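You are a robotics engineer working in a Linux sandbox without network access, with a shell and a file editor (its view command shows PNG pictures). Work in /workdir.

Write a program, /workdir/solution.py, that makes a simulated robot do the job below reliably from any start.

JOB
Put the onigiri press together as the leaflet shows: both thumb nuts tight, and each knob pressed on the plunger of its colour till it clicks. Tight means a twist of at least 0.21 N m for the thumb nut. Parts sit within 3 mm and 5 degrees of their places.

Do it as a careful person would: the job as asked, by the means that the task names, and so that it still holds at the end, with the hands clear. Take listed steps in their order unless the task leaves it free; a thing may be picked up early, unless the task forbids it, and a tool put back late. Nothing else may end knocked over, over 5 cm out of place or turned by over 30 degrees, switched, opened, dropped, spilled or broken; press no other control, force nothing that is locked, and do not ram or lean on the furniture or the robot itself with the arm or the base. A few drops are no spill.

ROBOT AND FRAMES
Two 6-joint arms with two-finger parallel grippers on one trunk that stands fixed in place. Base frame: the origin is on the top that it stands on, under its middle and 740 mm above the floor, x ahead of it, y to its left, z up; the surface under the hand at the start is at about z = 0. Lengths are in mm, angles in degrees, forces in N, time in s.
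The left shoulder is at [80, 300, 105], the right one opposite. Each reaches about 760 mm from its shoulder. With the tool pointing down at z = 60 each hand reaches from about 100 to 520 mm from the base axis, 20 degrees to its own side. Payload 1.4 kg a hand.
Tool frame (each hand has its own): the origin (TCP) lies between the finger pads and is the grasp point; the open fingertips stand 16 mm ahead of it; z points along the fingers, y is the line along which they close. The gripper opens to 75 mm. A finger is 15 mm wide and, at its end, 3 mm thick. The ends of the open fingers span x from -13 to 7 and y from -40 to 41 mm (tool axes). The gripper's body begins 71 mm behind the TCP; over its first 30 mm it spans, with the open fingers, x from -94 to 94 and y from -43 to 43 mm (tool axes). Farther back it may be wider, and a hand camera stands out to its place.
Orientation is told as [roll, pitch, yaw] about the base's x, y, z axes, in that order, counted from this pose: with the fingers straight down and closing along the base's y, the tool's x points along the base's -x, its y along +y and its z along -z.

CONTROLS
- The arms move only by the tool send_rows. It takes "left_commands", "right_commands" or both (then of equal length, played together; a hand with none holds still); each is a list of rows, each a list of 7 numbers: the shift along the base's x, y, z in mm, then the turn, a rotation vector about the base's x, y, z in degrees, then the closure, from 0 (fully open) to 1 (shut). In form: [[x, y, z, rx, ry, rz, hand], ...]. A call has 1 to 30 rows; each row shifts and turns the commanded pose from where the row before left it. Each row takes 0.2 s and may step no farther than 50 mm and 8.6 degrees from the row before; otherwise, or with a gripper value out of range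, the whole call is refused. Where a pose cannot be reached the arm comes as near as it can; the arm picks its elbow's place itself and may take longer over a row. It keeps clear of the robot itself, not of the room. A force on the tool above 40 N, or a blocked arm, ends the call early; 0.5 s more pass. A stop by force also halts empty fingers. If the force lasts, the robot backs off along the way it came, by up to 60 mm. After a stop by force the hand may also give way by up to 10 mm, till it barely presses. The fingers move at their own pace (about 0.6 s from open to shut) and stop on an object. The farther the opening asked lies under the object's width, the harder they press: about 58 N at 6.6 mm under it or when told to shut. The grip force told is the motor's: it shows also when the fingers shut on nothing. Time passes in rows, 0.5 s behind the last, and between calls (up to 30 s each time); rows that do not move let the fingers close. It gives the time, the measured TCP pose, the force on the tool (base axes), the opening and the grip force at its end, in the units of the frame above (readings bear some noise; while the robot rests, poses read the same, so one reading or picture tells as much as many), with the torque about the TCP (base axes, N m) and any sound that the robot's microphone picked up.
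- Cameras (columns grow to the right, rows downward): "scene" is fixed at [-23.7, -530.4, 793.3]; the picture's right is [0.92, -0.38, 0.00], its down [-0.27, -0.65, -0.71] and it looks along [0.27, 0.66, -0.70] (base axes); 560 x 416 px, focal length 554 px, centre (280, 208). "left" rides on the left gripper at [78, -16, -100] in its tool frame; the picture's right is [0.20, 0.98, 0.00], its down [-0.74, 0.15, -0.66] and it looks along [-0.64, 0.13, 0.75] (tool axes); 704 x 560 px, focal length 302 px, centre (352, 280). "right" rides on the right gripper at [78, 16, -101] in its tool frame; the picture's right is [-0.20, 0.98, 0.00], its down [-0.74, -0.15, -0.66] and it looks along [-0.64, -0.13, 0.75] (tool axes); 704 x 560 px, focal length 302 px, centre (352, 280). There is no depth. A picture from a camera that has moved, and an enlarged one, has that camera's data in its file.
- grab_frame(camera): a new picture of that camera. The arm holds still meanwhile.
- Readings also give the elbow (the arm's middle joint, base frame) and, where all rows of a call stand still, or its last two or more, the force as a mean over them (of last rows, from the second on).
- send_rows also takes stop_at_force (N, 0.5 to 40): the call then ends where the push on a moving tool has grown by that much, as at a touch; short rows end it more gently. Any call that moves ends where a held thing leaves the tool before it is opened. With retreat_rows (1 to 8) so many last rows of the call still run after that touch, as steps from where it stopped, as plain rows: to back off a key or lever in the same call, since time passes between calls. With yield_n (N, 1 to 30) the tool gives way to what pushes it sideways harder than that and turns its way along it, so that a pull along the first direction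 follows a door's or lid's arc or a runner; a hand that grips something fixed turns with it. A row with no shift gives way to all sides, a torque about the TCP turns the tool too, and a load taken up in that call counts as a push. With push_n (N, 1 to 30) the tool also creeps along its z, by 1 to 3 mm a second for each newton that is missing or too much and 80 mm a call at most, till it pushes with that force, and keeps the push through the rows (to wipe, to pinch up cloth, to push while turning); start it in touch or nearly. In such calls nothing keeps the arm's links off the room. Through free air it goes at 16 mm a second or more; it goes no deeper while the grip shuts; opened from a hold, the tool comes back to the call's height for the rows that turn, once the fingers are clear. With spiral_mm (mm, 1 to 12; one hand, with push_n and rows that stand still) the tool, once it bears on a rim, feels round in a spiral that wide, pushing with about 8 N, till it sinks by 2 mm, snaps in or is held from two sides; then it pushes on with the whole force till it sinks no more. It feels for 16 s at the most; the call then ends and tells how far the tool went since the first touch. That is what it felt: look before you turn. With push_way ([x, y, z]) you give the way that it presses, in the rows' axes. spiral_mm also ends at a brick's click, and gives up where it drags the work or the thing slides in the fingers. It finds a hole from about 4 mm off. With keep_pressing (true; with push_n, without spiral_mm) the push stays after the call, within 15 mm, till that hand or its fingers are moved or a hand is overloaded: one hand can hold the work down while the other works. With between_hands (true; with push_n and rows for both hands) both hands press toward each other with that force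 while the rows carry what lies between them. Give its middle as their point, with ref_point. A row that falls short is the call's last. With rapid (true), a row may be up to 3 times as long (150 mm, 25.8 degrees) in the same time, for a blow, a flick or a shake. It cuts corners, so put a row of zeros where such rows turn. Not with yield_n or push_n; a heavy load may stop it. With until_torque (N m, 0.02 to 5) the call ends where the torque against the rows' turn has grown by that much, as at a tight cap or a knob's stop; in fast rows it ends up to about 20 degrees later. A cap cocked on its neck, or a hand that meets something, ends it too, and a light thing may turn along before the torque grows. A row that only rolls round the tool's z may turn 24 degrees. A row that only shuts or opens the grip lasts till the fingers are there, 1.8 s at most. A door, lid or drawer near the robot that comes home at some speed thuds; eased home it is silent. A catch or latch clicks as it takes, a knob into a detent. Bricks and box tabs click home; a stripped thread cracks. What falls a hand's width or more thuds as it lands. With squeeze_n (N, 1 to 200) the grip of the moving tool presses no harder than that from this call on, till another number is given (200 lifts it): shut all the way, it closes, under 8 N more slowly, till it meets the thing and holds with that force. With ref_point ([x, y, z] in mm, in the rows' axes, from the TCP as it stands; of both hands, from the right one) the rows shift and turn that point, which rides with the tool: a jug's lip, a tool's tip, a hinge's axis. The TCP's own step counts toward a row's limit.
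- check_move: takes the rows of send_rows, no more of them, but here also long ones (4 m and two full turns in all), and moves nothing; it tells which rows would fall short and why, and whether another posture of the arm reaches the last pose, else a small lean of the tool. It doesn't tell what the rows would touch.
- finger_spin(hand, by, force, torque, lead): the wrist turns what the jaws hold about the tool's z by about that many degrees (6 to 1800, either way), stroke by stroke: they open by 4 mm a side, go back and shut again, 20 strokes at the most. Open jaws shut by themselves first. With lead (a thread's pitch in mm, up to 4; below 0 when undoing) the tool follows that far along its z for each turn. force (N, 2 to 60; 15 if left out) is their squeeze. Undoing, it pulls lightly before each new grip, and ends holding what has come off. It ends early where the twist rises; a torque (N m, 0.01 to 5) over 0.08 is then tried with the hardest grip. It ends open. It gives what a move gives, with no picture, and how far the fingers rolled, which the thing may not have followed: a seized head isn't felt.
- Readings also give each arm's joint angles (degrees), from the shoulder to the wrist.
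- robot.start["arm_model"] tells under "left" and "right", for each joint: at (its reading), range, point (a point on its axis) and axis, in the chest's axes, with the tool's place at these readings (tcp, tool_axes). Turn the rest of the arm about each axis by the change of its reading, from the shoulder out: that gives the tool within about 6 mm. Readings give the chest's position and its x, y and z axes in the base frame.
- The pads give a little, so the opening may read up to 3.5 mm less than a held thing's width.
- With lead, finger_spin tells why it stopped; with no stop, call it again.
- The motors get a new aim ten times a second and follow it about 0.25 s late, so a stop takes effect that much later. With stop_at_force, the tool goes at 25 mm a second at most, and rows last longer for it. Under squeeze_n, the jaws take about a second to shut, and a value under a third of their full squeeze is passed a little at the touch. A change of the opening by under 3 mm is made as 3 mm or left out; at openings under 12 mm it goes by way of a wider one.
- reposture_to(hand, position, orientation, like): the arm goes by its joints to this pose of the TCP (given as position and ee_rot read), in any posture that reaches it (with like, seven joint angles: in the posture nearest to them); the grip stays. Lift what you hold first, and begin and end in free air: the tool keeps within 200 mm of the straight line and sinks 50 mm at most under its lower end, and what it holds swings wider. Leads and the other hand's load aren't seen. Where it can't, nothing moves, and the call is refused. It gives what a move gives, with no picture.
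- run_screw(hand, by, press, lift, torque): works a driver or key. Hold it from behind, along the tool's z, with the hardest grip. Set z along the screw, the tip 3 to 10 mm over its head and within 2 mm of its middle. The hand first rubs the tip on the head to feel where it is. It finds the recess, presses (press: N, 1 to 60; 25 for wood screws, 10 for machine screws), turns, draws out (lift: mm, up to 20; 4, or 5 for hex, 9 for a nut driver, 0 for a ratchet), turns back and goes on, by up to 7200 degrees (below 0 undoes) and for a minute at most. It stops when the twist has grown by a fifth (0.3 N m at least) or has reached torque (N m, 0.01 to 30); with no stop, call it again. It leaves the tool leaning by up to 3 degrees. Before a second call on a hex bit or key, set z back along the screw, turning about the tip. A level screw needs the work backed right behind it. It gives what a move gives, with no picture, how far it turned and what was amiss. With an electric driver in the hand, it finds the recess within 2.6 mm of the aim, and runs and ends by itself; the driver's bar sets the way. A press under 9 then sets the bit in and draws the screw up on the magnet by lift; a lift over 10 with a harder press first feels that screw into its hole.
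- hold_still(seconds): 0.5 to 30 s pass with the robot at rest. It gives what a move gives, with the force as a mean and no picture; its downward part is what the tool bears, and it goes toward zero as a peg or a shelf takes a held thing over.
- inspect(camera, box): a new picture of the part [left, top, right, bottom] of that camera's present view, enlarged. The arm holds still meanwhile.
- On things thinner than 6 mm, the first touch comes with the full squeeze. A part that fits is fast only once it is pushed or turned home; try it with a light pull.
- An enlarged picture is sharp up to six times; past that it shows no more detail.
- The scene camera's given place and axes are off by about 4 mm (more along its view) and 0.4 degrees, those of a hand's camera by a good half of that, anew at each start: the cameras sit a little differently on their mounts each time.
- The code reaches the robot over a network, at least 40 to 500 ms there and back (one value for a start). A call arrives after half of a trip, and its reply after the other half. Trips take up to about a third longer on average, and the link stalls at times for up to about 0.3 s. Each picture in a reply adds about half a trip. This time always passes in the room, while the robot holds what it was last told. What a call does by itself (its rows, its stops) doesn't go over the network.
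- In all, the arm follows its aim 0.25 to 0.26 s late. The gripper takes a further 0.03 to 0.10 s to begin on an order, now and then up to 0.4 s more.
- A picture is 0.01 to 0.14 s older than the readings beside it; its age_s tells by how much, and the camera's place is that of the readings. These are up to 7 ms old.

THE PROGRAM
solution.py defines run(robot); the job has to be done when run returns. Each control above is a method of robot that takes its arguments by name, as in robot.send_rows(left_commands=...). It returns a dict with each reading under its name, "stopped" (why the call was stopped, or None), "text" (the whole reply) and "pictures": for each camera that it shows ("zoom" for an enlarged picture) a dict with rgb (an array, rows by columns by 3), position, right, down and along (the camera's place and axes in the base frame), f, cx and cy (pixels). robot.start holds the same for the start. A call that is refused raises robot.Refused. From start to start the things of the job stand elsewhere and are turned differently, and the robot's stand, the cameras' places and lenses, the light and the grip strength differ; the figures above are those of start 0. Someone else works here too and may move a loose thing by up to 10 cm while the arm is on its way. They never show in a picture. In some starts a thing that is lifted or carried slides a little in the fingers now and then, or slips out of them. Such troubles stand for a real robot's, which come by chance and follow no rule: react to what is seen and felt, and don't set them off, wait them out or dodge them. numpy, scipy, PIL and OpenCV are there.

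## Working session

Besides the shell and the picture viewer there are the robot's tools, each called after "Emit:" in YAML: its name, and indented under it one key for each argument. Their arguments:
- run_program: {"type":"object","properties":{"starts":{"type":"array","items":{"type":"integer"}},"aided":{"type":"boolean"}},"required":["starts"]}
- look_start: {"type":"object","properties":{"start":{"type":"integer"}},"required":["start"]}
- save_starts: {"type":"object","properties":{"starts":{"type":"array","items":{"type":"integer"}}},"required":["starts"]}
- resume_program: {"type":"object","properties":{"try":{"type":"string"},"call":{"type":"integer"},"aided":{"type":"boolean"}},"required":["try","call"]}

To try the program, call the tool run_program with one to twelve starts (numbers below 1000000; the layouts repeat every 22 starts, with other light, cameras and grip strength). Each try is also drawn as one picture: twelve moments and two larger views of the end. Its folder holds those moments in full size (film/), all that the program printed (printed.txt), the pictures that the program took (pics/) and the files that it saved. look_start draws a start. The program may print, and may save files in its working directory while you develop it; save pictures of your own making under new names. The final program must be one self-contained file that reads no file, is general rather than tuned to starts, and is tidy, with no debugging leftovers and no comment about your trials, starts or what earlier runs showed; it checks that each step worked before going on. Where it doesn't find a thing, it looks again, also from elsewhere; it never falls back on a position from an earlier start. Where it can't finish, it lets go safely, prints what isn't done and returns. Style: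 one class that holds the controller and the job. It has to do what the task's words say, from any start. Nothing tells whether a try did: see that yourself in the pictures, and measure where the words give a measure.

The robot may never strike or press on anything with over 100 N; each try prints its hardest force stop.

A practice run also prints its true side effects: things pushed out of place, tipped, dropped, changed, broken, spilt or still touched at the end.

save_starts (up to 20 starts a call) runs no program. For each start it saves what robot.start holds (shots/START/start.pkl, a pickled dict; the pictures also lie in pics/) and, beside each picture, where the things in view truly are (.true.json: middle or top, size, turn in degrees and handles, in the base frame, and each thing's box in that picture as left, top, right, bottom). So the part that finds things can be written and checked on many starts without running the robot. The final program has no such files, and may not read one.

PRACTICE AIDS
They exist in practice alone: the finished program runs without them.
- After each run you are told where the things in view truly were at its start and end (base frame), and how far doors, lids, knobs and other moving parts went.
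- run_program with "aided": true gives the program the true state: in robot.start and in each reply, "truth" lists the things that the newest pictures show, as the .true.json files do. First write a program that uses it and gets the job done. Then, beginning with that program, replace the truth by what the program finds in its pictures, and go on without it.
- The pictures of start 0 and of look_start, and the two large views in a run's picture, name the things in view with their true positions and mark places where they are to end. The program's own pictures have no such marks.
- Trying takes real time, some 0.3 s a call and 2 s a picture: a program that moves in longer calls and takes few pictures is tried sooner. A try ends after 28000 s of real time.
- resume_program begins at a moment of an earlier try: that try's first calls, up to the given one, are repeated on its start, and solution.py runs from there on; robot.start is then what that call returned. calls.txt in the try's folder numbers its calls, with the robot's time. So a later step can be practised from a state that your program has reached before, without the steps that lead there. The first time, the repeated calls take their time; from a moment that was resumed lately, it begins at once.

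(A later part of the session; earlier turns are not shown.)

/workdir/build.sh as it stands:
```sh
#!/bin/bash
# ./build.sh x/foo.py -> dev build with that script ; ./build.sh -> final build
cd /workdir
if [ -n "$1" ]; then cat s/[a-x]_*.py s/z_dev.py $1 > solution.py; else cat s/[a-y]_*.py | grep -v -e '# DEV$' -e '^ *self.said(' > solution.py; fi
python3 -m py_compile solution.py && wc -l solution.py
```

```bash
cd /workdir; printf '\n\n' >> s/e_room.py; tail -3 s/h_handle.py | cat -A | cut -c1-100; printf '\n' >> s/h_handle.py; ./build.sh; python3 lint.py; grep -n -B3 -A2 '# -----' solution.py | cut -c1-110 | head -120
```

```text
        self.withdraw(plate)$
        plate.fallen = True$
        self.lose(plate)$
2318 solution.py
uncalled run
uncalled __init__
long Counter({100: 59, 105: 55, 110: 33, 115: 4})
26-UP = np.array([0.0, 0.0, 1.0])
27-
28-
29:# ---------------------------------------------------------------- poses
30-
31-def frame(shift=(0, 0, 0), turn=(0, 0, 0)):
--
105-    return [start @ twisted(step * (i + 1) / count) for i in range(count)]
106-
107-
108:# ---------------------------------------------------------------- shapes of the parts
109-
110-COLOURS = {'heart': 'pink', 'triangle': 'yellow', 'round': 'green'}
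--
293-    return joined(body, *[solid(finger_sections(opening, side, 1.5), '') for side in (-1, 1)]).faces
294-
295-
296:# ---------------------------------------------------------------- pictures
297-
298-COLOUR_CELLS = 56, 44, 12
--
655-    return pose, np.average([fit.quality for fit in fits], weights=[fit.share for fit in fits])
656-
657-
658:# ---------------------------------------------------------------- the left arm
659-
660-ARM_FOOT = np.array([60.0, 300.0, 0.0])
--
757-    return np.degrees(force * levers / STIFFNESS)
758-
759-
760:# ---------------------------------------------------------------- room to move, and ways to grip
761-
762-LEAFLET_LEAN = 36
--
905-                     @ pads @ frame(turn=(0, -turn, 0)) @ inverse(pads) @ hold for slope, turn in stages])
906-
907-
908:# ---------------------------------------------------------------- the controller and the job
909-
910-ON_TABLE = np.array([1, 1, 0.01, 0.01, 0.01, 1])
--
953-        self.covariance = np.diag(spread ** 2)
954-        self.follow(self.command)
955-
956:    # ------------------------------------------------------------ what is believed
957-
958-    def follow(self, reading):
--
1043-    def known(self):
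1044-        return [part for part in self.parts.values() if part.sure]
1045-
1046:    # ------------------------------------------------------------ seeing
1047-
1048-    def gripper_cover(self):
--
1200-        self.covariance = covariance
1201-        return finds
1202-
1203:    # ------------------------------------------------------------ planning
1204-
1205-    def held(self):
--
1308-        short = re.search(r'short: row ([\d, ]+)', reply['text'])
1309-        return not short or max(map(int, re.findall(r'\d+', short[1]))) <= len(lead)
1310-
1311:    # ------------------------------------------------------------ moving
1312-
1313-    def take(self, reply):
--
1396-        self.closure = closure_for(opening)
1397-        self.send([self.command] * 2)
1398-
1399:    # ------------------------------------------------------------ looking
1400-
1401-    def look(self, *parts, points=()):
--
1606-        return pose, quality + min(colours[np.argmax(worth)] - 0.1, 0) / 3
1607-
1608-
1609:    # ------------------------------------------------------------ choosing a grip
1610-
1611-    def strain(self, poses):
--
1791-                return Record(rest=rest, above=poses[0], arc=poses[1:-1])
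1792-        return None
1793-
1794:    # ------------------------------------------------------------ picking
1795-
1796-    def pick(self, part):
--
1876-        self.assume(part, None, flat(*pose[:2, 3], yaw=heading(pose)), 5 * ON_TABLE)
1877-        part.sure, part.score = False, 0
1878-
1879:    # ------------------------------------------------------------ placing
1880-
1881-    def lift(self, height):
--
1983-        plate.fallen = True
1984-        self.lose(plate)
1985-
1986:    # ------------------------------------------------------------ where the parts belong
1987-
1988-    def seat(self, part):
--
2049-            self.constrain(part, self.base, self.nearest_seat(part), [0, 0, 25, 25, 25, 0])
2050-        return True
2051-
2052:    # ------------------------------------------------------------ the steps
2053-
2054-    def fit(self, part):
--
2192-            nut.fast = False
2193-            raise Trouble('the %s has jammed above the bar' % nut.name)
2194-
2195:    # ------------------------------------------------------------ the job
2196-
2197-    def park_right_arm(self):
```

```bash
cd /workdir; sed -i '1607,1608{/^$/d}' /dev/null 2>/dev/null; tail -4 s/g_motion.py | cat -A | cut -c1-110; head -3 s/h_fallen.py | cat -A | cut -c1-110
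```

```text
            farthest = max(self.outline_of(part)[:, 0].max() for part in self.known())$
            self.reached = max(self.reached, farthest)$
            self.leaflet = self.reached + 14$
$
    def find(self, part):$
        """Makes sure where the part is: standing on the table or else lying anyhow."""$
        if not part.sure and (part.fallen or not self.survey([part])) and not self.find_fallen(part):$
```

```bash
cd /workdir; grep -n -B3 'choosing a grip' s/*.py | cat -A | cut -c1-120; tail -3 s/h_fallen.py | cat -A | cut -c1-100
```

```text
s/h_handle.py-1-$
s/h_handle.py:2:    # ------------------------------------------------------------ choosing a grip$
        pose, quality = fits[np.argmax(worth)]$
        return pose, quality + min(colours[np.argmax(worth)] - 0.1, 0) / 3$
$
```

```bash
cd /workdir; sed -i '1d' s/h_handle.py; ./build.sh; python3 lint.py; md5sum solution.py; cp solution.py final_v1.py; rm -rf s_bak6; cp -r s s_bak6
```

```text
2317 solution.py
uncalled run
uncalled __init__
long Counter({100: 59, 105: 55, 110: 33, 115: 4})
7879df4b9994b3c9dc7e27112b418efa  solution.py
```

Emit:
run_program:
  starts: [412,413,414,415,416,417,418,419,420,421,422,423]
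  aided: false

```text
start 412: the program ran to its end; ended at 877 s after 644 calls; force stops 0; side effects: none; picture: runs/052_start412/film.png
truly, at the start (base frame, mm): onigiri press base middle [350.0, 170.0, 57.0], turned -90.0 degrees; mould plate middle [473.0, 30.0, 9.0], turned 88.0 degrees; heart ring middle [353.0, -65.0, 18.0], turned 103.0 degrees; heart plunger middle [225.0, 259.0, 45.0], turned -34.0 degrees; triangle ring middle [171.0, 172.0, 18.0], turned 160.0 degrees; triangle plunger middle [191.0, -160.0, 45.0], turned -149.0 degrees; round ring middle [179.0, -43.0, 18.0], turned 35.0 degrees; round plunger middle [222.0, 69.0, 45.0], turned -122.0 degrees; guide bar middle [540.0, 170.0, 6.0], turned -91.0 degrees; pink knob middle [456.0, 319.0, 15.0], turned 78.0 degrees; yellow knob middle [325.0, 366.0, 15.0], turned 55.0 degrees; green knob middle [252.0, 337.0, 15.0], turned -51.0 degrees; thumb nut middle [273.0, 130.0, 9.0], turned -93.0 degrees; thumb nut middle [140.0, 291.0, 9.0], turned -178.0 degrees; green divider middle [320.0, -275.0, 25.0], turned -90.0 degrees; green divider middle [320.0, -235.0, 25.0], turned -90.0 degrees
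truly, at the end (base frame, mm): onigiri press base middle [350.0, 170.0, 57.0], turned -90.0 degrees; mould plate middle [350.0, 170.0, 29.0], turned -90.0 degrees; heart ring middle [351.0, 232.0, 49.0], turned -90.0 degrees; heart plunger middle [351.0, 232.0, 82.0], turned -90.0 degrees; triangle ring middle [349.0, 166.0, 49.0], turned 150.0 degrees; triangle plunger middle [354.0, 168.0, 82.0], turned -91.0 degrees; round ring middle [350.0, 107.0, 49.0], turned -174.0 degrees; round plunger middle [350.0, 107.0, 82.0], turned -93.0 degrees; guide bar middle [351.0, 169.0, 97.0], turned -90.0 degrees; pink knob middle [351.0, 232.0, 128.0], turned 79.0 degrees; yellow knob middle [350.0, 168.0, 128.0], turned 22.0 degrees; green knob middle [350.0, 107.0, 128.0], turned -108.0 degrees; thumb nut middle [350.0, 54.0, 111.0], turned -112.0 degrees; thumb nut middle [350.0, 286.0, 111.0], turned -154.0 degrees; pink band middle [240.0, -390.0, 50.0], turned -90.0 degrees; bento box middle [370.0, -425.0, 23.0], turned -90.0 degrees
The press is put together.

start 413: the program ran to its end; ended at 996 s after 640 calls; force stops 0; side effects: none; picture: runs/052_start413/film.png
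truly, at the start (base frame, mm): onigiri press base middle [356.0, 252.0, 57.0], turned -92.0 degrees; mould plate middle [475.0, 213.0, 9.0], turned -92.0 degrees; heart ring middle [229.0, 188.0, 18.0], turned 175.0 degrees; heart plunger middle [323.0, 43.0, 45.0], turned 148.0 degrees; triangle ring middle [151.0, -31.0, 18.0], turned 62.0 degrees; triangle plunger middle [234.0, 291.0, 45.0], turned -167.0 degrees; round ring middle [209.0, 103.0, 18.0], turned 155.0 degrees; round plunger middle [489.0, 9.0, 45.0], turned 3.0 degrees; guide bar middle [540.0, 220.0, 6.0], turned -91.0 degrees; pink knob middle [260.0, 372.0, 15.0], turned -93.0 degrees; yellow knob middle [167.0, 306.0, 15.0], turned 55.0 degrees; green knob middle [536.0, 443.0, 15.0], turned 172.0 degrees; thumb nut middle [461.0, 367.0, 9.0], turned -148.0 degrees; thumb nut middle [274.0, 454.0, 9.0], turned 17.0 degrees; bento box middle [370.0, -375.0, 23.0], turned -90.0 degrees; green divider middle [320.0, -225.0, 25.0], turned -90.0 degrees
truly, at the end (base frame, mm): onigiri press base middle [356.0, 252.0, 57.0], turned -92.0 degrees; mould plate middle [356.0, 252.0, 29.0], turned -92.0 degrees; heart ring middle [358.0, 316.0, 49.0], turned -93.0 degrees; heart plunger middle [359.0, 317.0, 82.0], turned -93.0 degrees; triangle ring middle [354.0, 256.0, 49.0], turned 28.0 degrees; triangle plunger middle [354.0, 250.0, 82.0], turned 148.0 degrees; round ring middle [352.0, 189.0, 49.0], turned -73.0 degrees; round plunger middle [352.0, 190.0, 82.0], turned 20.0 degrees; guide bar middle [356.0, 253.0, 97.0], turned -92.0 degrees; pink knob middle [359.0, 317.0, 128.0], turned -155.0 degrees; yellow knob middle [356.0, 253.0, 128.0], turned -113.0 degrees; green knob middle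 [352.0, 190.0, 128.0], turned 136.0 degrees; thumb nut middle [360.0, 368.0, 111.0], turned 159.0 degrees; thumb nut middle [351.0, 136.0, 111.0], turned -68.0 degrees; pink band middle [240.0, -340.0, 50.0], turned -90.0 degrees; bento box middle [370.0, -375.0, 23.0], turned -90.0 degrees
Trying again, as the arm was stopped: stopped in row 6 (left hand): the held thing left the tool; the commanded pose is now the measured one.
The press is put together.

start 414: the program ran to its end; ended at 793 s after 625 calls; force stops 0; side effects: none; picture: runs/052_start414/film.png
truly, at the start (base frame, mm): onigiri press base middle [317.0, 346.0, 57.0], turned -86.0 degrees; mould plate middle [457.0, 300.0, 9.0], turned 92.0 degrees; heart ring middle [169.0, 326.0, 18.0], turned -129.0 degrees; heart plunger middle [124.0, 121.0, 45.0], turned -87.0 degrees; triangle ring middle [316.0, 556.0, 18.0], turned 56.0 degrees; triangle plunger middle [217.0, 218.0, 45.0], turned -105.0 degrees; round ring middle [275.0, 119.0, 18.0], turned -81.0 degrees; round plunger middle [418.0, 146.0, 45.0], turned 142.0 degrees; guide bar middle [540.0, 370.0, 6.0], turned -91.0 degrees; pink knob middle [460.0, 499.0, 15.0], turned 90.0 degrees; yellow knob middle [171.0, 456.0, 15.0], turned 29.0 degrees; green knob middle [245.0, 598.0, 15.0], turned 167.0 degrees; thumb nut middle [201.0, 531.0, 9.0], turned -135.0 degrees; thumb nut middle [438.0, 584.0, 9.0], turned -136.0 degrees; bento box middle [370.0, -225.0, 23.0], turned -90.0 degrees; bento lid middle [500.0, -225.0, 20.0], turned -92.0 degrees
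truly, at the end (base frame, mm): onigiri press base middle [317.0, 346.0, 57.0], turned -86.0 degrees; mould plate middle [316.0, 346.0, 29.0], turned -86.0 degrees; heart ring middle [311.0, 409.0, 49.0], turned -86.0 degrees; heart plunger middle [312.0, 409.0, 82.0], turned -86.0 degrees; triangle ring middle [320.0, 346.0, 49.0], turned -86.0 degrees; triangle plunger middle [320.0, 345.0, 82.0], turned -86.0 degrees; round ring middle [320.0, 283.0, 49.0], turned 45.0 degrees; round plunger middle [320.0, 283.0, 82.0], turned 151.0 degrees; guide bar middle [317.0, 346.0, 97.0], turned -86.0 degrees; pink knob middle [312.0, 409.0, 128.0], turned 75.0 degrees; yellow knob middle [315.0, 345.0, 128.0], turned -40.0 degrees; green knob middle [320.0, 283.0, 128.0], turned 101.0 degrees; thumb nut middle [325.0, 231.0, 111.0], turned 117.0 degrees; thumb nut middle [308.0, 462.0, 111.0], turned -152.0 degrees; bento box middle [370.0, -225.0, 23.0], turned -90.0 degrees; bento lid middle [500.0, -225.0, 20.0], turned -92.0 degrees
The press is put together.

start 415: the program ran to its end; ended at 928 s after 634 calls; force stops 0; side effects: none; picture: runs/052_start415/film.png
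truly, at the start (base frame, mm): onigiri press base middle [360.0, 195.0, 57.0], turned -87.0 degrees; mould plate middle [467.0, 95.0, 9.0], turned -89.0 degrees; heart ring middle [115.0, 70.0, 18.0], turned 164.0 degrees; heart plunger middle [217.0, 62.0, 45.0], turned 156.0 degrees; triangle ring middle [135.0, 214.0, 18.0], turned -161.0 degrees; triangle plunger middle [380.0, -15.0, 45.0], turned -137.0 degrees; round ring middle [190.0, -70.0, 18.0], turned 151.0 degrees; round plunger middle [298.0, -81.0, 45.0], turned 80.0 degrees; guide bar middle [535.0, 188.0, 6.0], turned -91.0 degrees; pink knob middle [201.0, 385.0, 15.0], turned -27.0 degrees; yellow knob middle [506.0, 373.0, 15.0], turned -125.0 degrees; green knob middle [199.0, 318.0, 15.0], turned -169.0 degrees; thumb nut middle [394.0, 389.0, 9.0], turned 132.0 degrees; thumb nut middle [465.0, 312.0, 9.0], turned -144.0 degrees; green divider middle [320.0, -275.0, 25.0], turned -90.0 degrees; green divider middle [320.0, -235.0, 25.0], turned -90.0 degrees
truly, at the end (base frame, mm): onigiri press base middle [360.0, 196.0, 57.0], turned -87.0 degrees; mould plate middle [360.0, 195.0, 29.0], turned -86.0 degrees; heart ring middle [356.0, 258.0, 49.0], turned -87.0 degrees; heart plunger middle [356.0, 258.0, 82.0], turned -86.0 degrees; triangle ring middle [358.0, 192.0, 49.0], turned 154.0 degrees; triangle plunger middle [365.0, 195.0, 82.0], turned -86.0 degrees; round ring middle [364.0, 133.0, 49.0], turned -71.0 degrees; round plunger middle [364.0, 132.0, 82.0], turned 104.0 degrees; guide bar middle [361.0, 195.0, 97.0], turned -87.0 degrees; pink knob middle [357.0, 258.0, 128.0], turned -99.0 degrees; yellow knob middle [361.0, 195.0, 128.0], turned -160.0 degrees; green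 knob middle [364.0, 132.0, 128.0], turned 118.0 degrees; thumb nut middle [354.0, 311.0, 111.0], turned 77.0 degrees; thumb nut middle [367.0, 80.0, 111.0], turned -153.0 degrees; pink band middle [240.0, -390.0, 50.0], turned -90.0 degrees; bento box middle [370.0, -425.0, 23.0], turned -90.0 degrees
The press is put together.

start 416: the program ran to its end; ended at 749 s after 583 calls; force stops 0; side effects: none; picture: runs/052_start416/film.png
truly, at the start (base frame, mm): onigiri press base middle [345.0, 168.0, 57.0], turned -93.0 degrees; mould plate middle [461.0, 152.0, 9.0], turned -82.0 degrees; heart ring middle [168.0, 334.0, 18.0], turned -120.0 degrees; heart plunger middle [223.0, 214.0, 45.0], turned 128.0 degrees; triangle ring middle [222.0, 18.0, 18.0], turned 137.0 degrees; triangle plunger middle [522.0, -37.0, 45.0], turned -89.0 degrees; round ring middle [169.0, -99.0, 18.0], turned 126.0 degrees; round plunger middle [392.0, -82.0, 45.0], turned -90.0 degrees; guide bar middle [541.0, 192.0, 6.0], turned -91.0 degrees; pink knob middle [237.0, 377.0, 15.0], turned -72.0 degrees; yellow knob middle [514.0, 365.0, 15.0], turned -102.0 degrees; green knob middle [246.0, 295.0, 15.0], turned -98.0 degrees; thumb nut middle [435.0, 320.0, 9.0], turned 83.0 degrees; thumb nut middle [581.0, 428.0, 9.0], turned 45.0 degrees; green divider middle [320.0, -275.0, 25.0], turned -90.0 degrees; green divider middle [320.0, -235.0, 25.0], turned -90.0 degrees
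truly, at the end (base frame, mm): onigiri press base middle [345.0, 168.0, 57.0], turned -93.0 degrees; mould plate middle [345.0, 168.0, 29.0], turned -93.0 degrees; heart ring middle [348.0, 231.0, 49.0], turned -92.0 degrees; heart plunger middle [349.0, 230.0, 82.0], turned -93.0 degrees; triangle ring middle [344.0, 164.0, 49.0], turned 147.0 degrees; triangle plunger middle [351.0, 167.0, 82.0], turned -93.0 degrees; round ring middle [342.0, 105.0, 49.0], turned -86.0 degrees; round plunger middle [343.0, 105.0, 82.0], turned -78.0 degrees; guide bar middle [345.0, 168.0, 97.0], turned -93.0 degrees; pink knob middle [350.0, 230.0, 128.0], turned -133.0 degrees; yellow knob middle [347.0, 168.0, 128.0], turned -132.0 degrees; green knob middle [343.0, 105.0, 128.0], turned 169.0 degrees; thumb nut middle [351.0, 284.0, 111.0], turned 107.0 degrees; thumb nut middle [340.0, 53.0, 111.0], turned -22.0 degrees; pink band middle [240.0, -390.0, 50.0], turned -90.0 degrees; bento box middle [370.0, -425.0, 23.0], turned -90.0 degrees
The press is put together.

start 417: the program ran to its end; ended at 850 s after 655 calls; force stops 0; side effects: none; picture: runs/052_start417/film.png
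truly, at the start (base frame, mm): onigiri press base middle [367.0, 483.0, 57.0], turned -91.0 degrees; mould plate middle [467.0, 501.0, 9.0], turned -92.0 degrees; heart ring middle [243.0, 537.0, 18.0], turned -7.0 degrees; heart plunger middle [261.0, 635.0, 45.0], turned 150.0 degrees; triangle ring middle [210.0, 329.0, 18.0], turned 101.0 degrees; triangle plunger middle [416.0, 265.0, 45.0], turned 108.0 degrees; round ring middle [327.0, 237.0, 18.0], turned 83.0 degrees; round plunger middle [127.0, 367.0, 45.0], turned 99.0 degrees; guide bar middle [540.0, 470.0, 6.0], turned -91.0 degrees; pink knob middle [112.0, 525.0, 15.0], turned 33.0 degrees; yellow knob middle [493.0, 670.0, 15.0], turned 62.0 degrees; green knob middle [414.0, 670.0, 15.0], turned -129.0 degrees; thumb nut middle [258.0, 420.0, 9.0], turned -171.0 degrees; thumb nut middle [91.0, 660.0, 9.0], turned 164.0 degrees; bento box middle [370.0, -125.0, 23.0], turned -90.0 degrees; bento lid middle [500.0, -125.0, 20.0], turned -92.0 degrees
truly, at the end (base frame, mm): onigiri press base middle [367.0, 483.0, 57.0], turned -91.0 degrees; mould plate middle [367.0, 482.0, 29.0], turned -91.0 degrees; heart ring middle [367.0, 546.0, 49.0], turned -91.0 degrees; heart plunger middle [369.0, 546.0, 82.0], turned -91.0 degrees; triangle ring middle [365.0, 479.0, 49.0], turned 149.0 degrees; triangle plunger middle [367.0, 479.0, 82.0], turned 149.0 degrees; round ring middle [366.0, 420.0, 49.0], turned -166.0 degrees; round plunger middle [366.0, 420.0, 82.0], turned 36.0 degrees; guide bar middle [368.0, 484.0, 97.0], turned -91.0 degrees; pink knob middle [369.0, 546.0, 128.0], turned 4.0 degrees; yellow knob middle [369.0, 483.0, 128.0], turned 26.0 degrees; green knob middle [366.0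, 420.0, 128.0], turned 157.0 degrees; thumb nut middle [365.0, 367.0, 111.0], turned 115.0 degrees; thumb nut middle [369.0, 599.0, 111.0], turned 62.0 degrees; bento box middle [370.0, -125.0, 23.0], turned -90.0 degrees; bento lid middle [500.0, -125.0, 20.0], turned -92.0 degrees
Trying again, as the arm was stopped: stopped in row 1 (left hand): the held thing left the tool; the commanded pose is now the measured one.
The press is put together.

start 418: the program ran to its end; ended at 768 s after 605 calls; force stops 0; side effects: none; picture: runs/052_start418/film.png
truly, at the start (base frame, mm): onigiri press base middle [350.0, 170.0, 57.0], turned -90.0 degrees; mould plate middle [466.0, 161.0, 9.0], turned -90.0 degrees; heart ring middle [191.0, 306.0, 18.0], turned 64.0 degrees; heart plunger middle [236.0, 131.0, 45.0], turned -85.0 degrees; triangle ring middle [384.0, 364.0, 18.0], turned 90.0 degrees; triangle plunger middle [257.0, -39.0, 45.0], turned -96.0 degrees; round ring middle [449.0, -56.0, 18.0], turned 137.0 degrees; round plunger middle [353.0, -85.0, 45.0], turned 124.0 degrees; guide bar middle [532.0, 115.0, 6.0], turned -92.0 degrees; pink knob middle [158.0, 206.0, 15.0], turned -42.0 degrees; yellow knob middle [243.0, 209.0, 15.0], turned 163.0 degrees; green knob middle [338.0, -13.0, 15.0], turned 94.0 degrees; thumb nut middle [462.0, 291.0, 9.0], turned -92.0 degrees; thumb nut middle [478.0, 348.0, 9.0], turned 67.0 degrees; green divider middle [320.0, -275.0, 25.0], turned -90.0 degrees; green divider middle [320.0, -235.0, 25.0], turned -90.0 degrees
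truly, at the end (base frame, mm): onigiri press base middle [350.0, 170.0, 57.0], turned -90.0 degrees; mould plate middle [350.0, 170.0, 29.0], turned -90.0 degrees; heart ring middle [349.0, 233.0, 49.0], turned -90.0 degrees; heart plunger middle [349.0, 233.0, 82.0], turned -90.0 degrees; triangle ring middle [347.0, 173.0, 49.0], turned 31.0 degrees; triangle plunger middle [353.0, 170.0, 82.0], turned -89.0 degrees; round ring middle [350.0, 107.0, 49.0], turned 120.0 degrees; round plunger middle [350.0, 107.0, 82.0], turned 153.0 degrees; guide bar middle [350.0, 169.0, 97.0], turned -90.0 degrees; pink knob middle [349.0, 233.0, 128.0], turned -20.0 degrees; yellow knob middle [349.0, 170.0, 128.0], turned 132.0 degrees; green knob middle [350.0, 107.0, 128.0], turned 139.0 degrees; thumb nut middle [350.0, 286.0, 111.0], turned 154.0 degrees; thumb nut middle [350.0, 54.0, 111.0], turned 26.0 degrees; pink band middle [240.0, -390.0, 50.0], turned -90.0 degrees; bento box middle [370.0, -425.0, 23.0], turned -90.0 degrees
The press is put together.

start 419: the program ran to its end; ended at 2063 s after 1098 calls; force stops 0; side effects: none; picture: runs/052_start419/film.png
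truly, at the start (base frame, mm): onigiri press base middle [256.0, 129.0, 57.0], turned -94.0 degrees; mould plate middle [404.0, 135.0, 9.0], turned -88.0 degrees; heart ring middle [110.0, 169.0, 18.0], turned 117.0 degrees; heart plunger middle [163.0, -55.0, 45.0], turned 8.0 degrees; triangle ring middle [93.0, 37.0, 18.0], turned 11.0 degrees; triangle plunger middle [296.0, -105.0, 45.0], turned 114.0 degrees; round ring middle [429.0, -131.0, 18.0], turned 81.0 degrees; round plunger middle [398.0, -35.0, 45.0], turned 71.0 degrees; guide bar middle [489.0, 144.0, 6.0], turned 91.0 degrees; pink knob middle [282.0, 338.0, 15.0], turned 60.0 degrees; yellow knob middle [160.0, 252.0, 15.0], turned -112.0 degrees; green knob middle [170.0, 311.0, 15.0], turned 162.0 degrees; thumb nut middle [351.0, 325.0, 9.0], turned 0.0 degrees; thumb nut middle [454.0, 333.0, 9.0], turned 32.0 degrees; upper bento tier middle [405.0, -265.0, 26.0], turned -87.0 degrees; green divider middle [270.0, -285.0, 25.0], turned -90.0 degrees
truly, at the end (base frame, mm): onigiri press base middle [256.0, 129.0, 57.0], turned -94.0 degrees; mould plate middle [256.0, 129.0, 29.0], turned -94.0 degrees; heart ring middle [261.0, 192.0, 49.0], turned -93.0 degrees; heart plunger middle [260.0, 193.0, 82.0], turned -93.0 degrees; triangle ring middle [254.0, 132.0, 49.0], turned 26.0 degrees; triangle plunger middle [254.0, 124.0, 82.0], turned 146.0 degrees; round ring middle [253.0, 66.0, 49.0], turned 81.0 degrees; round plunger middle [253.0, 64.0, 82.0], turned 64.0 degrees; guide bar middle [257.0, 129.0, 97.0], turned 86.0 degrees; pink knob middle [260.0, 193.0, 128.0], turned 17.0 degrees; yellow knob middle [256.0, 127.0, 128.0], turned 63.0 degrees; green knob middle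 [253.0, 64.0, 128.0], turned -171.0 degrees; thumb nut middle [265.0, 245.0, 111.0], turned -27.0 degrees; thumb nut middle [248.0, 13.0, 111.0], turned -70.0 degrees; pink band middle [190.0, -440.0, 50.0], turned -90.0 degrees; bento box middle [320.0, -475.0, 23.0], turned -90.0 degrees
Trying again, as the round ring is not to be found.
Trying again, as the round ring is not to be found.
The press is put together.

start 420: the program ran to its end; ended at 956 s after 647 calls; force stops 0; side effects: none; picture: runs/052_start420/film.png
truly, at the start (base frame, mm): onigiri press base middle [283.0, 172.0, 57.0], turned -90.0 degrees; mould plate middle [395.0, 146.0, 9.0], turned -84.0 degrees; heart ring middle [94.0, -11.0, 18.0], turned 75.0 degrees; heart plunger middle [323.0, -74.0, 45.0], turned -158.0 degrees; triangle ring middle [152.0, 191.0, 18.0], turned 71.0 degrees; triangle plunger middle [169.0, 66.0, 45.0], turned -72.0 degrees; round ring middle [223.0, -79.0, 18.0], turned -136.0 degrees; round plunger middle [373.0, -2.0, 45.0], turned -19.0 degrees; guide bar middle [473.0, 80.0, 6.0], turned -91.0 degrees; pink knob middle [378.0, 398.0, 15.0], turned 65.0 degrees; yellow knob middle [227.0, 375.0, 15.0], turned 119.0 degrees; green knob middle [194.0, 280.0, 15.0], turned 102.0 degrees; thumb nut middle [474.0, 397.0, 9.0], turned 18.0 degrees; thumb nut middle [413.0, 333.0, 9.0], turned -44.0 degrees; upper bento tier middle [405.0, -215.0, 26.0], turned -87.0 degrees; green divider middle [270.0, -275.0, 25.0], turned -90.0 degrees
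truly, at the end (base frame, mm): onigiri press base middle [283.0, 172.0, 57.0], turned -90.0 degrees; mould plate middle [283.0, 172.0, 29.0], turned -90.0 degrees; heart ring middle [282.0, 234.0, 49.0], turned -89.0 degrees; heart plunger middle [283.0, 234.0, 82.0], turned -89.0 degrees; triangle ring middle [280.0, 175.0, 49.0], turned 31.0 degrees; triangle plunger middle [286.0, 172.0, 82.0], turned -89.0 degrees; round ring middle [283.0, 109.0, 49.0], turned -119.0 degrees; round plunger middle [283.0, 108.0, 82.0], turned -19.0 degrees; guide bar middle [283.0, 171.0, 97.0], turned -90.0 degrees; pink knob middle [283.0, 234.0, 128.0], turned 39.0 degrees; yellow knob middle [282.0, 172.0, 128.0], turned 41.0 degrees; green knob middle [283.0, 108.0, 128.0], turned -124.0 degrees; thumb nut middle [284.0, 56.0, 111.0], turned -59.0 degrees; thumb nut middle [282.0, 288.0, 111.0], turned -111.0 degrees; pink band middle [190.0, -390.0, 50.0], turned -90.0 degrees; bento box middle [320.0, -425.0, 23.0], turned -90.0 degrees
The press is put together.

start 421: the program ran to its end; ended at 731 s after 584 calls; force stops 0; side effects: none; picture: runs/052_start421/film.png
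truly, at the start (base frame, mm): onigiri press base middle [326.0, 270.0, 57.0], turned -91.0 degrees; mould plate middle [420.0, 260.0, 9.0], turned -89.0 degrees; heart ring middle [345.0, 483.0, 18.0], turned 91.0 degrees; heart plunger middle [185.0, 194.0, 45.0], turned -44.0 degrees; triangle ring middle [232.0, 308.0, 18.0], turned -101.0 degrees; triangle plunger middle [246.0, 1.0, 45.0], turned -25.0 degrees; round ring middle [151.0, 97.0, 18.0], turned -132.0 degrees; round plunger middle [455.0, 94.0, 45.0], turned -86.0 degrees; guide bar middle [527.0, 230.0, 6.0], turned -95.0 degrees; pink knob middle [212.0, 381.0, 15.0], turned 165.0 degrees; yellow knob middle [420.0, 447.0, 15.0], turned 8.0 degrees; green knob middle [145.0, 297.0, 15.0], turned 121.0 degrees; thumb nut middle [133.0, 420.0, 9.0], turned 21.0 degrees; thumb nut middle [470.0, 396.0, 9.0], turned -95.0 degrees; folded blue t-shirt middle [205.0, 659.0, 30.0], turned -89.0 degrees; folded blue t-shirt middle [211.0, 665.0, 10.0], turned -91.0 degrees
truly, at the end (base frame, mm): onigiri press base middle [326.0, 270.0, 57.0], turned -91.0 degrees; mould plate middle [326.0, 270.0, 29.0], turned -91.0 degrees; heart ring middle [327.0, 334.0, 49.0], turned -91.0 degrees; heart plunger middle [326.0, 333.0, 82.0], turned -90.0 degrees; triangle ring middle [324.0, 274.0, 49.0], turned 29.0 degrees; triangle plunger middle [324.0, 274.0, 82.0], turned 29.0 degrees; round ring middle [325.0, 207.0, 49.0], turned 5.0 degrees; round plunger middle [326.0, 208.0, 82.0], turned -72.0 degrees; guide bar middle [326.0, 270.0, 97.0], turned 89.0 degrees; pink knob middle [326.0, 333.0, 128.0], turned 121.0 degrees; yellow knob middle [326.0, 271.0, 128.0], turned 22.0 degrees; green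 knob middle [326.0, 208.0, 128.0], turned -58.0 degrees; thumb nut middle [324.0, 154.0, 111.0], turned -21.0 degrees; thumb nut middle [328.0, 386.0, 111.0], turned -115.0 degrees; pink band middle [240.0, -290.0, 50.0], turned -90.0 degrees; bento box middle [370.0, -325.0, 23.0], turned -90.0 degrees
The press is put together.

start 422: the program ran to its end; ended at 890 s after 640 calls; force stops 0; side effects: none; picture: runs/052_start422/film.png
truly, at the start (base frame, mm): onigiri press base middle [349.0, 174.0, 57.0], turned -87.0 degrees; mould plate middle [453.0, 175.0, 9.0], turned -91.0 degrees; heart ring middle [324.0, 363.0, 18.0], turned 136.0 degrees; heart plunger middle [307.0, -76.0, 45.0], turned 130.0 degrees; triangle ring middle [238.0, 109.0, 18.0], turned 103.0 degrees; triangle plunger middle [477.0, -70.0, 45.0], turned 78.0 degrees; round ring middle [123.0, 103.0, 18.0], turned -118.0 degrees; round plunger middle [376.0, -38.0, 45.0], turned -1.0 degrees; guide bar middle [520.0, 177.0, 6.0], turned -88.0 degrees; pink knob middle [223.0, 302.0, 15.0], turned -164.0 degrees; yellow knob middle [225.0, 378.0, 15.0], turned 53.0 degrees; green knob middle [143.0, 314.0, 15.0], turned 90.0 degrees; thumb nut middle [460.0, 386.0, 9.0], turned -101.0 degrees; thumb nut middle [439.0, 321.0, 9.0], turned 119.0 degrees; green divider middle [320.0, -275.0, 25.0], turned -90.0 degrees; green divider middle [320.0, -235.0, 25.0], turned -90.0 degrees
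truly, at the end (base frame, mm): onigiri press base middle [349.0, 174.0, 57.0], turned -87.0 degrees; mould plate middle [348.0, 174.0, 29.0], turned -87.0 degrees; heart ring middle [345.0, 237.0, 49.0], turned -87.0 degrees; heart plunger middle [346.0, 236.0, 82.0], turned -87.0 degrees; triangle ring middle [346.0, 177.0, 49.0], turned 32.0 degrees; triangle plunger middle [346.0, 171.0, 82.0], turned 152.0 degrees; round ring middle [351.0, 111.0, 49.0], turned 1.0 degrees; round plunger middle [351.0, 112.0, 82.0], turned 2.0 degrees; guide bar middle [349.0, 174.0, 97.0], turned -87.0 degrees; pink knob middle [346.0, 236.0, 128.0], turned 137.0 degrees; yellow knob middle [348.0, 175.0, 128.0], turned -36.0 degrees; green knob middle [351.0, 112.0, 128.0], turned -102.0 degrees; thumb nut middle [354.0, 58.0, 111.0], turned -154.0 degrees; thumb nut middle [344.0, 290.0, 111.0], turned 119.0 degrees; pink band middle [240.0, -390.0, 50.0], turned -90.0 degrees; bento box middle [370.0, -425.0, 23.0], turned -90.0 degrees
The press is put together.

start 423: the program ran to its end; ended at 936 s after 601 calls; force stops 0; side effects: none; picture: runs/052_start423/film.png
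truly, at the start (base frame, mm): onigiri press base middle [364.0, 183.0, 57.0], turned -90.0 degrees; mould plate middle [465.0, 170.0, 9.0], turned -88.0 degrees; heart ring middle [187.0, 376.0, 18.0], turned 123.0 degrees; heart plunger middle [105.0, 135.0, 45.0], turned 74.0 degrees; triangle ring middle [101.0, 58.0, 18.0], turned 153.0 degrees; triangle plunger middle [253.0, 5.0, 45.0], turned -172.0 degrees; round ring middle [212.0, 185.0, 18.0], turned -95.0 degrees; round plunger middle [186.0, -77.0, 45.0], turned -74.0 degrees; guide bar middle [534.0, 145.0, 6.0], turned -89.0 degrees; pink knob middle [266.0, 109.0, 15.0], turned 69.0 degrees; yellow knob middle [375.0, 359.0, 15.0], turned -156.0 degrees; green knob middle [229.0, 274.0, 15.0], turned 94.0 degrees; thumb nut middle [509.0, 396.0, 9.0], turned -7.0 degrees; thumb nut middle [519.0, 315.0, 9.0], turned 105.0 degrees; green divider middle [320.0, -275.0, 25.0], turned -90.0 degrees; green divider middle [320.0, -235.0, 25.0], turned -90.0 degrees
truly, at the end (base frame, mm): onigiri press base middle [364.0, 183.0, 57.0], turned -90.0 degrees; mould plate middle [364.0, 182.0, 29.0], turned -90.0 degrees; heart ring middle [364.0, 246.0, 49.0], turned -90.0 degrees; heart plunger middle [364.0, 245.0, 82.0], turned -89.0 degrees; triangle ring middle [369.0, 183.0, 49.0], turned -90.0 degrees; triangle plunger middle [368.0, 182.0, 82.0], turned -89.0 degrees; round ring middle [365.0, 120.0, 49.0], turned 11.0 degrees; round plunger middle [365.0, 120.0, 82.0], turned -32.0 degrees; guide bar middle [365.0, 183.0, 97.0], turned -90.0 degrees; pink knob middle [364.0, 245.0, 128.0], turned 144.0 degrees; yellow knob middle [364.0, 182.0, 128.0], turned 83.0 degrees; green knob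 middle [365.0, 120.0, 128.0], turned 35.0 degrees; thumb nut middle [364.0, 67.0, 111.0], turned -61.0 degrees; thumb nut middle [364.0, 299.0, 111.0], turned 114.0 degrees; pink band middle [240.0, -390.0, 50.0], turned -90.0 degrees; bento box middle [370.0, -425.0, 23.0], turned -90.0 degrees
The press is put together.
```

```bash
cd /workdir; md5sum solution.py final_v1.py; ls runs/052_start419 | head; ls runs/052_start419/pics | wc -l; head -c 1500 runs/052_start419/calls.txt; echo; cat runs/052_start419/printed.txt | head
```

```text
7879df4b9994b3c9dc7e27112b418efa  solution.py
7879df4b9994b3c9dc7e27112b418efa  final_v1.py
calls.txt
film
film.png
pics
printed.txt
solution.py
626
1 1.6 s send_rows
2 2.0 s grab_frame
3 13.9 s send_rows
4 14.3 s grab_frame
5 26.1 s send_rows
6 26.4 s grab_frame
7 34.0 s send_rows
8 38.4 s send_rows
9 38.7 s grab_frame
10 45.0 s send_rows
11 45.3 s grab_frame
12 51.0 s send_rows
13 51.4 s grab_frame
14 53.5 s send_rows
15 53.9 s inspect
16 55.3 s send_rows
17 56.4 s send_rows
18 57.5 s send_rows
19 58.6 s send_rows
20 59.6 s send_rows
21 60.1 s inspect
22 62.1 s send_rows
23 63.2 s send_rows
24 64.3 s send_rows
25 65.4 s send_rows
26 66.5 s send_rows
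27 67.7 s send_rows
28 69.1 s send_rows
29 70.6 s send_rows
30 71.0 s inspect
31 74.3 s send_rows
32 74.8 s grab_frame
33 78.2 s send_rows
34 78.6 s grab_frame
35 82.6 s send_rows
36 83.0 s grab_frame
37 87.3 s send_rows
38 87.7 s grab_frame
39 91.3 s send_rows
40 91.7 s grab_frame
41 93.3 s send_rows
42 94.4 s send_rows
43 95.5 s send_rows
44 96.6 s send_rows
45 97.7 s send_rows
46 98.0 s inspect
47 99.4 s send_rows
48 100.5 s send_rows
49 101.6 s send_rows
50 102.8 s send_rows
51 103.8 s send_rows
52 104.2 s inspect
53 105.7 s send_rows
54 106.8 s send_rows
55 107.2 s inspect
56 109.3 s send_rows
57 110.5 s send_rows
58 112.1 s send_rows
59 113.8 s send_rows
60 114.1 s inspect
61 116.3 s send_rows
62 116.7 s check_move
63 117.1 s check_move
64 117.6 s check_move
65 118.0 s check_move
66 118.4 s check_move
67 118.9 s check_move
68 119.4 s check_move
69 119.8 s check_move
70 120.2 s check_move
71 120.7 s check_move
72 122.0 s send_rows
73 122.3 s check_move
74 123.7 s send_r
Trying again, as the round ring is not to be found.
Trying again, as the round ring is not to be found.
The press is put together.
```

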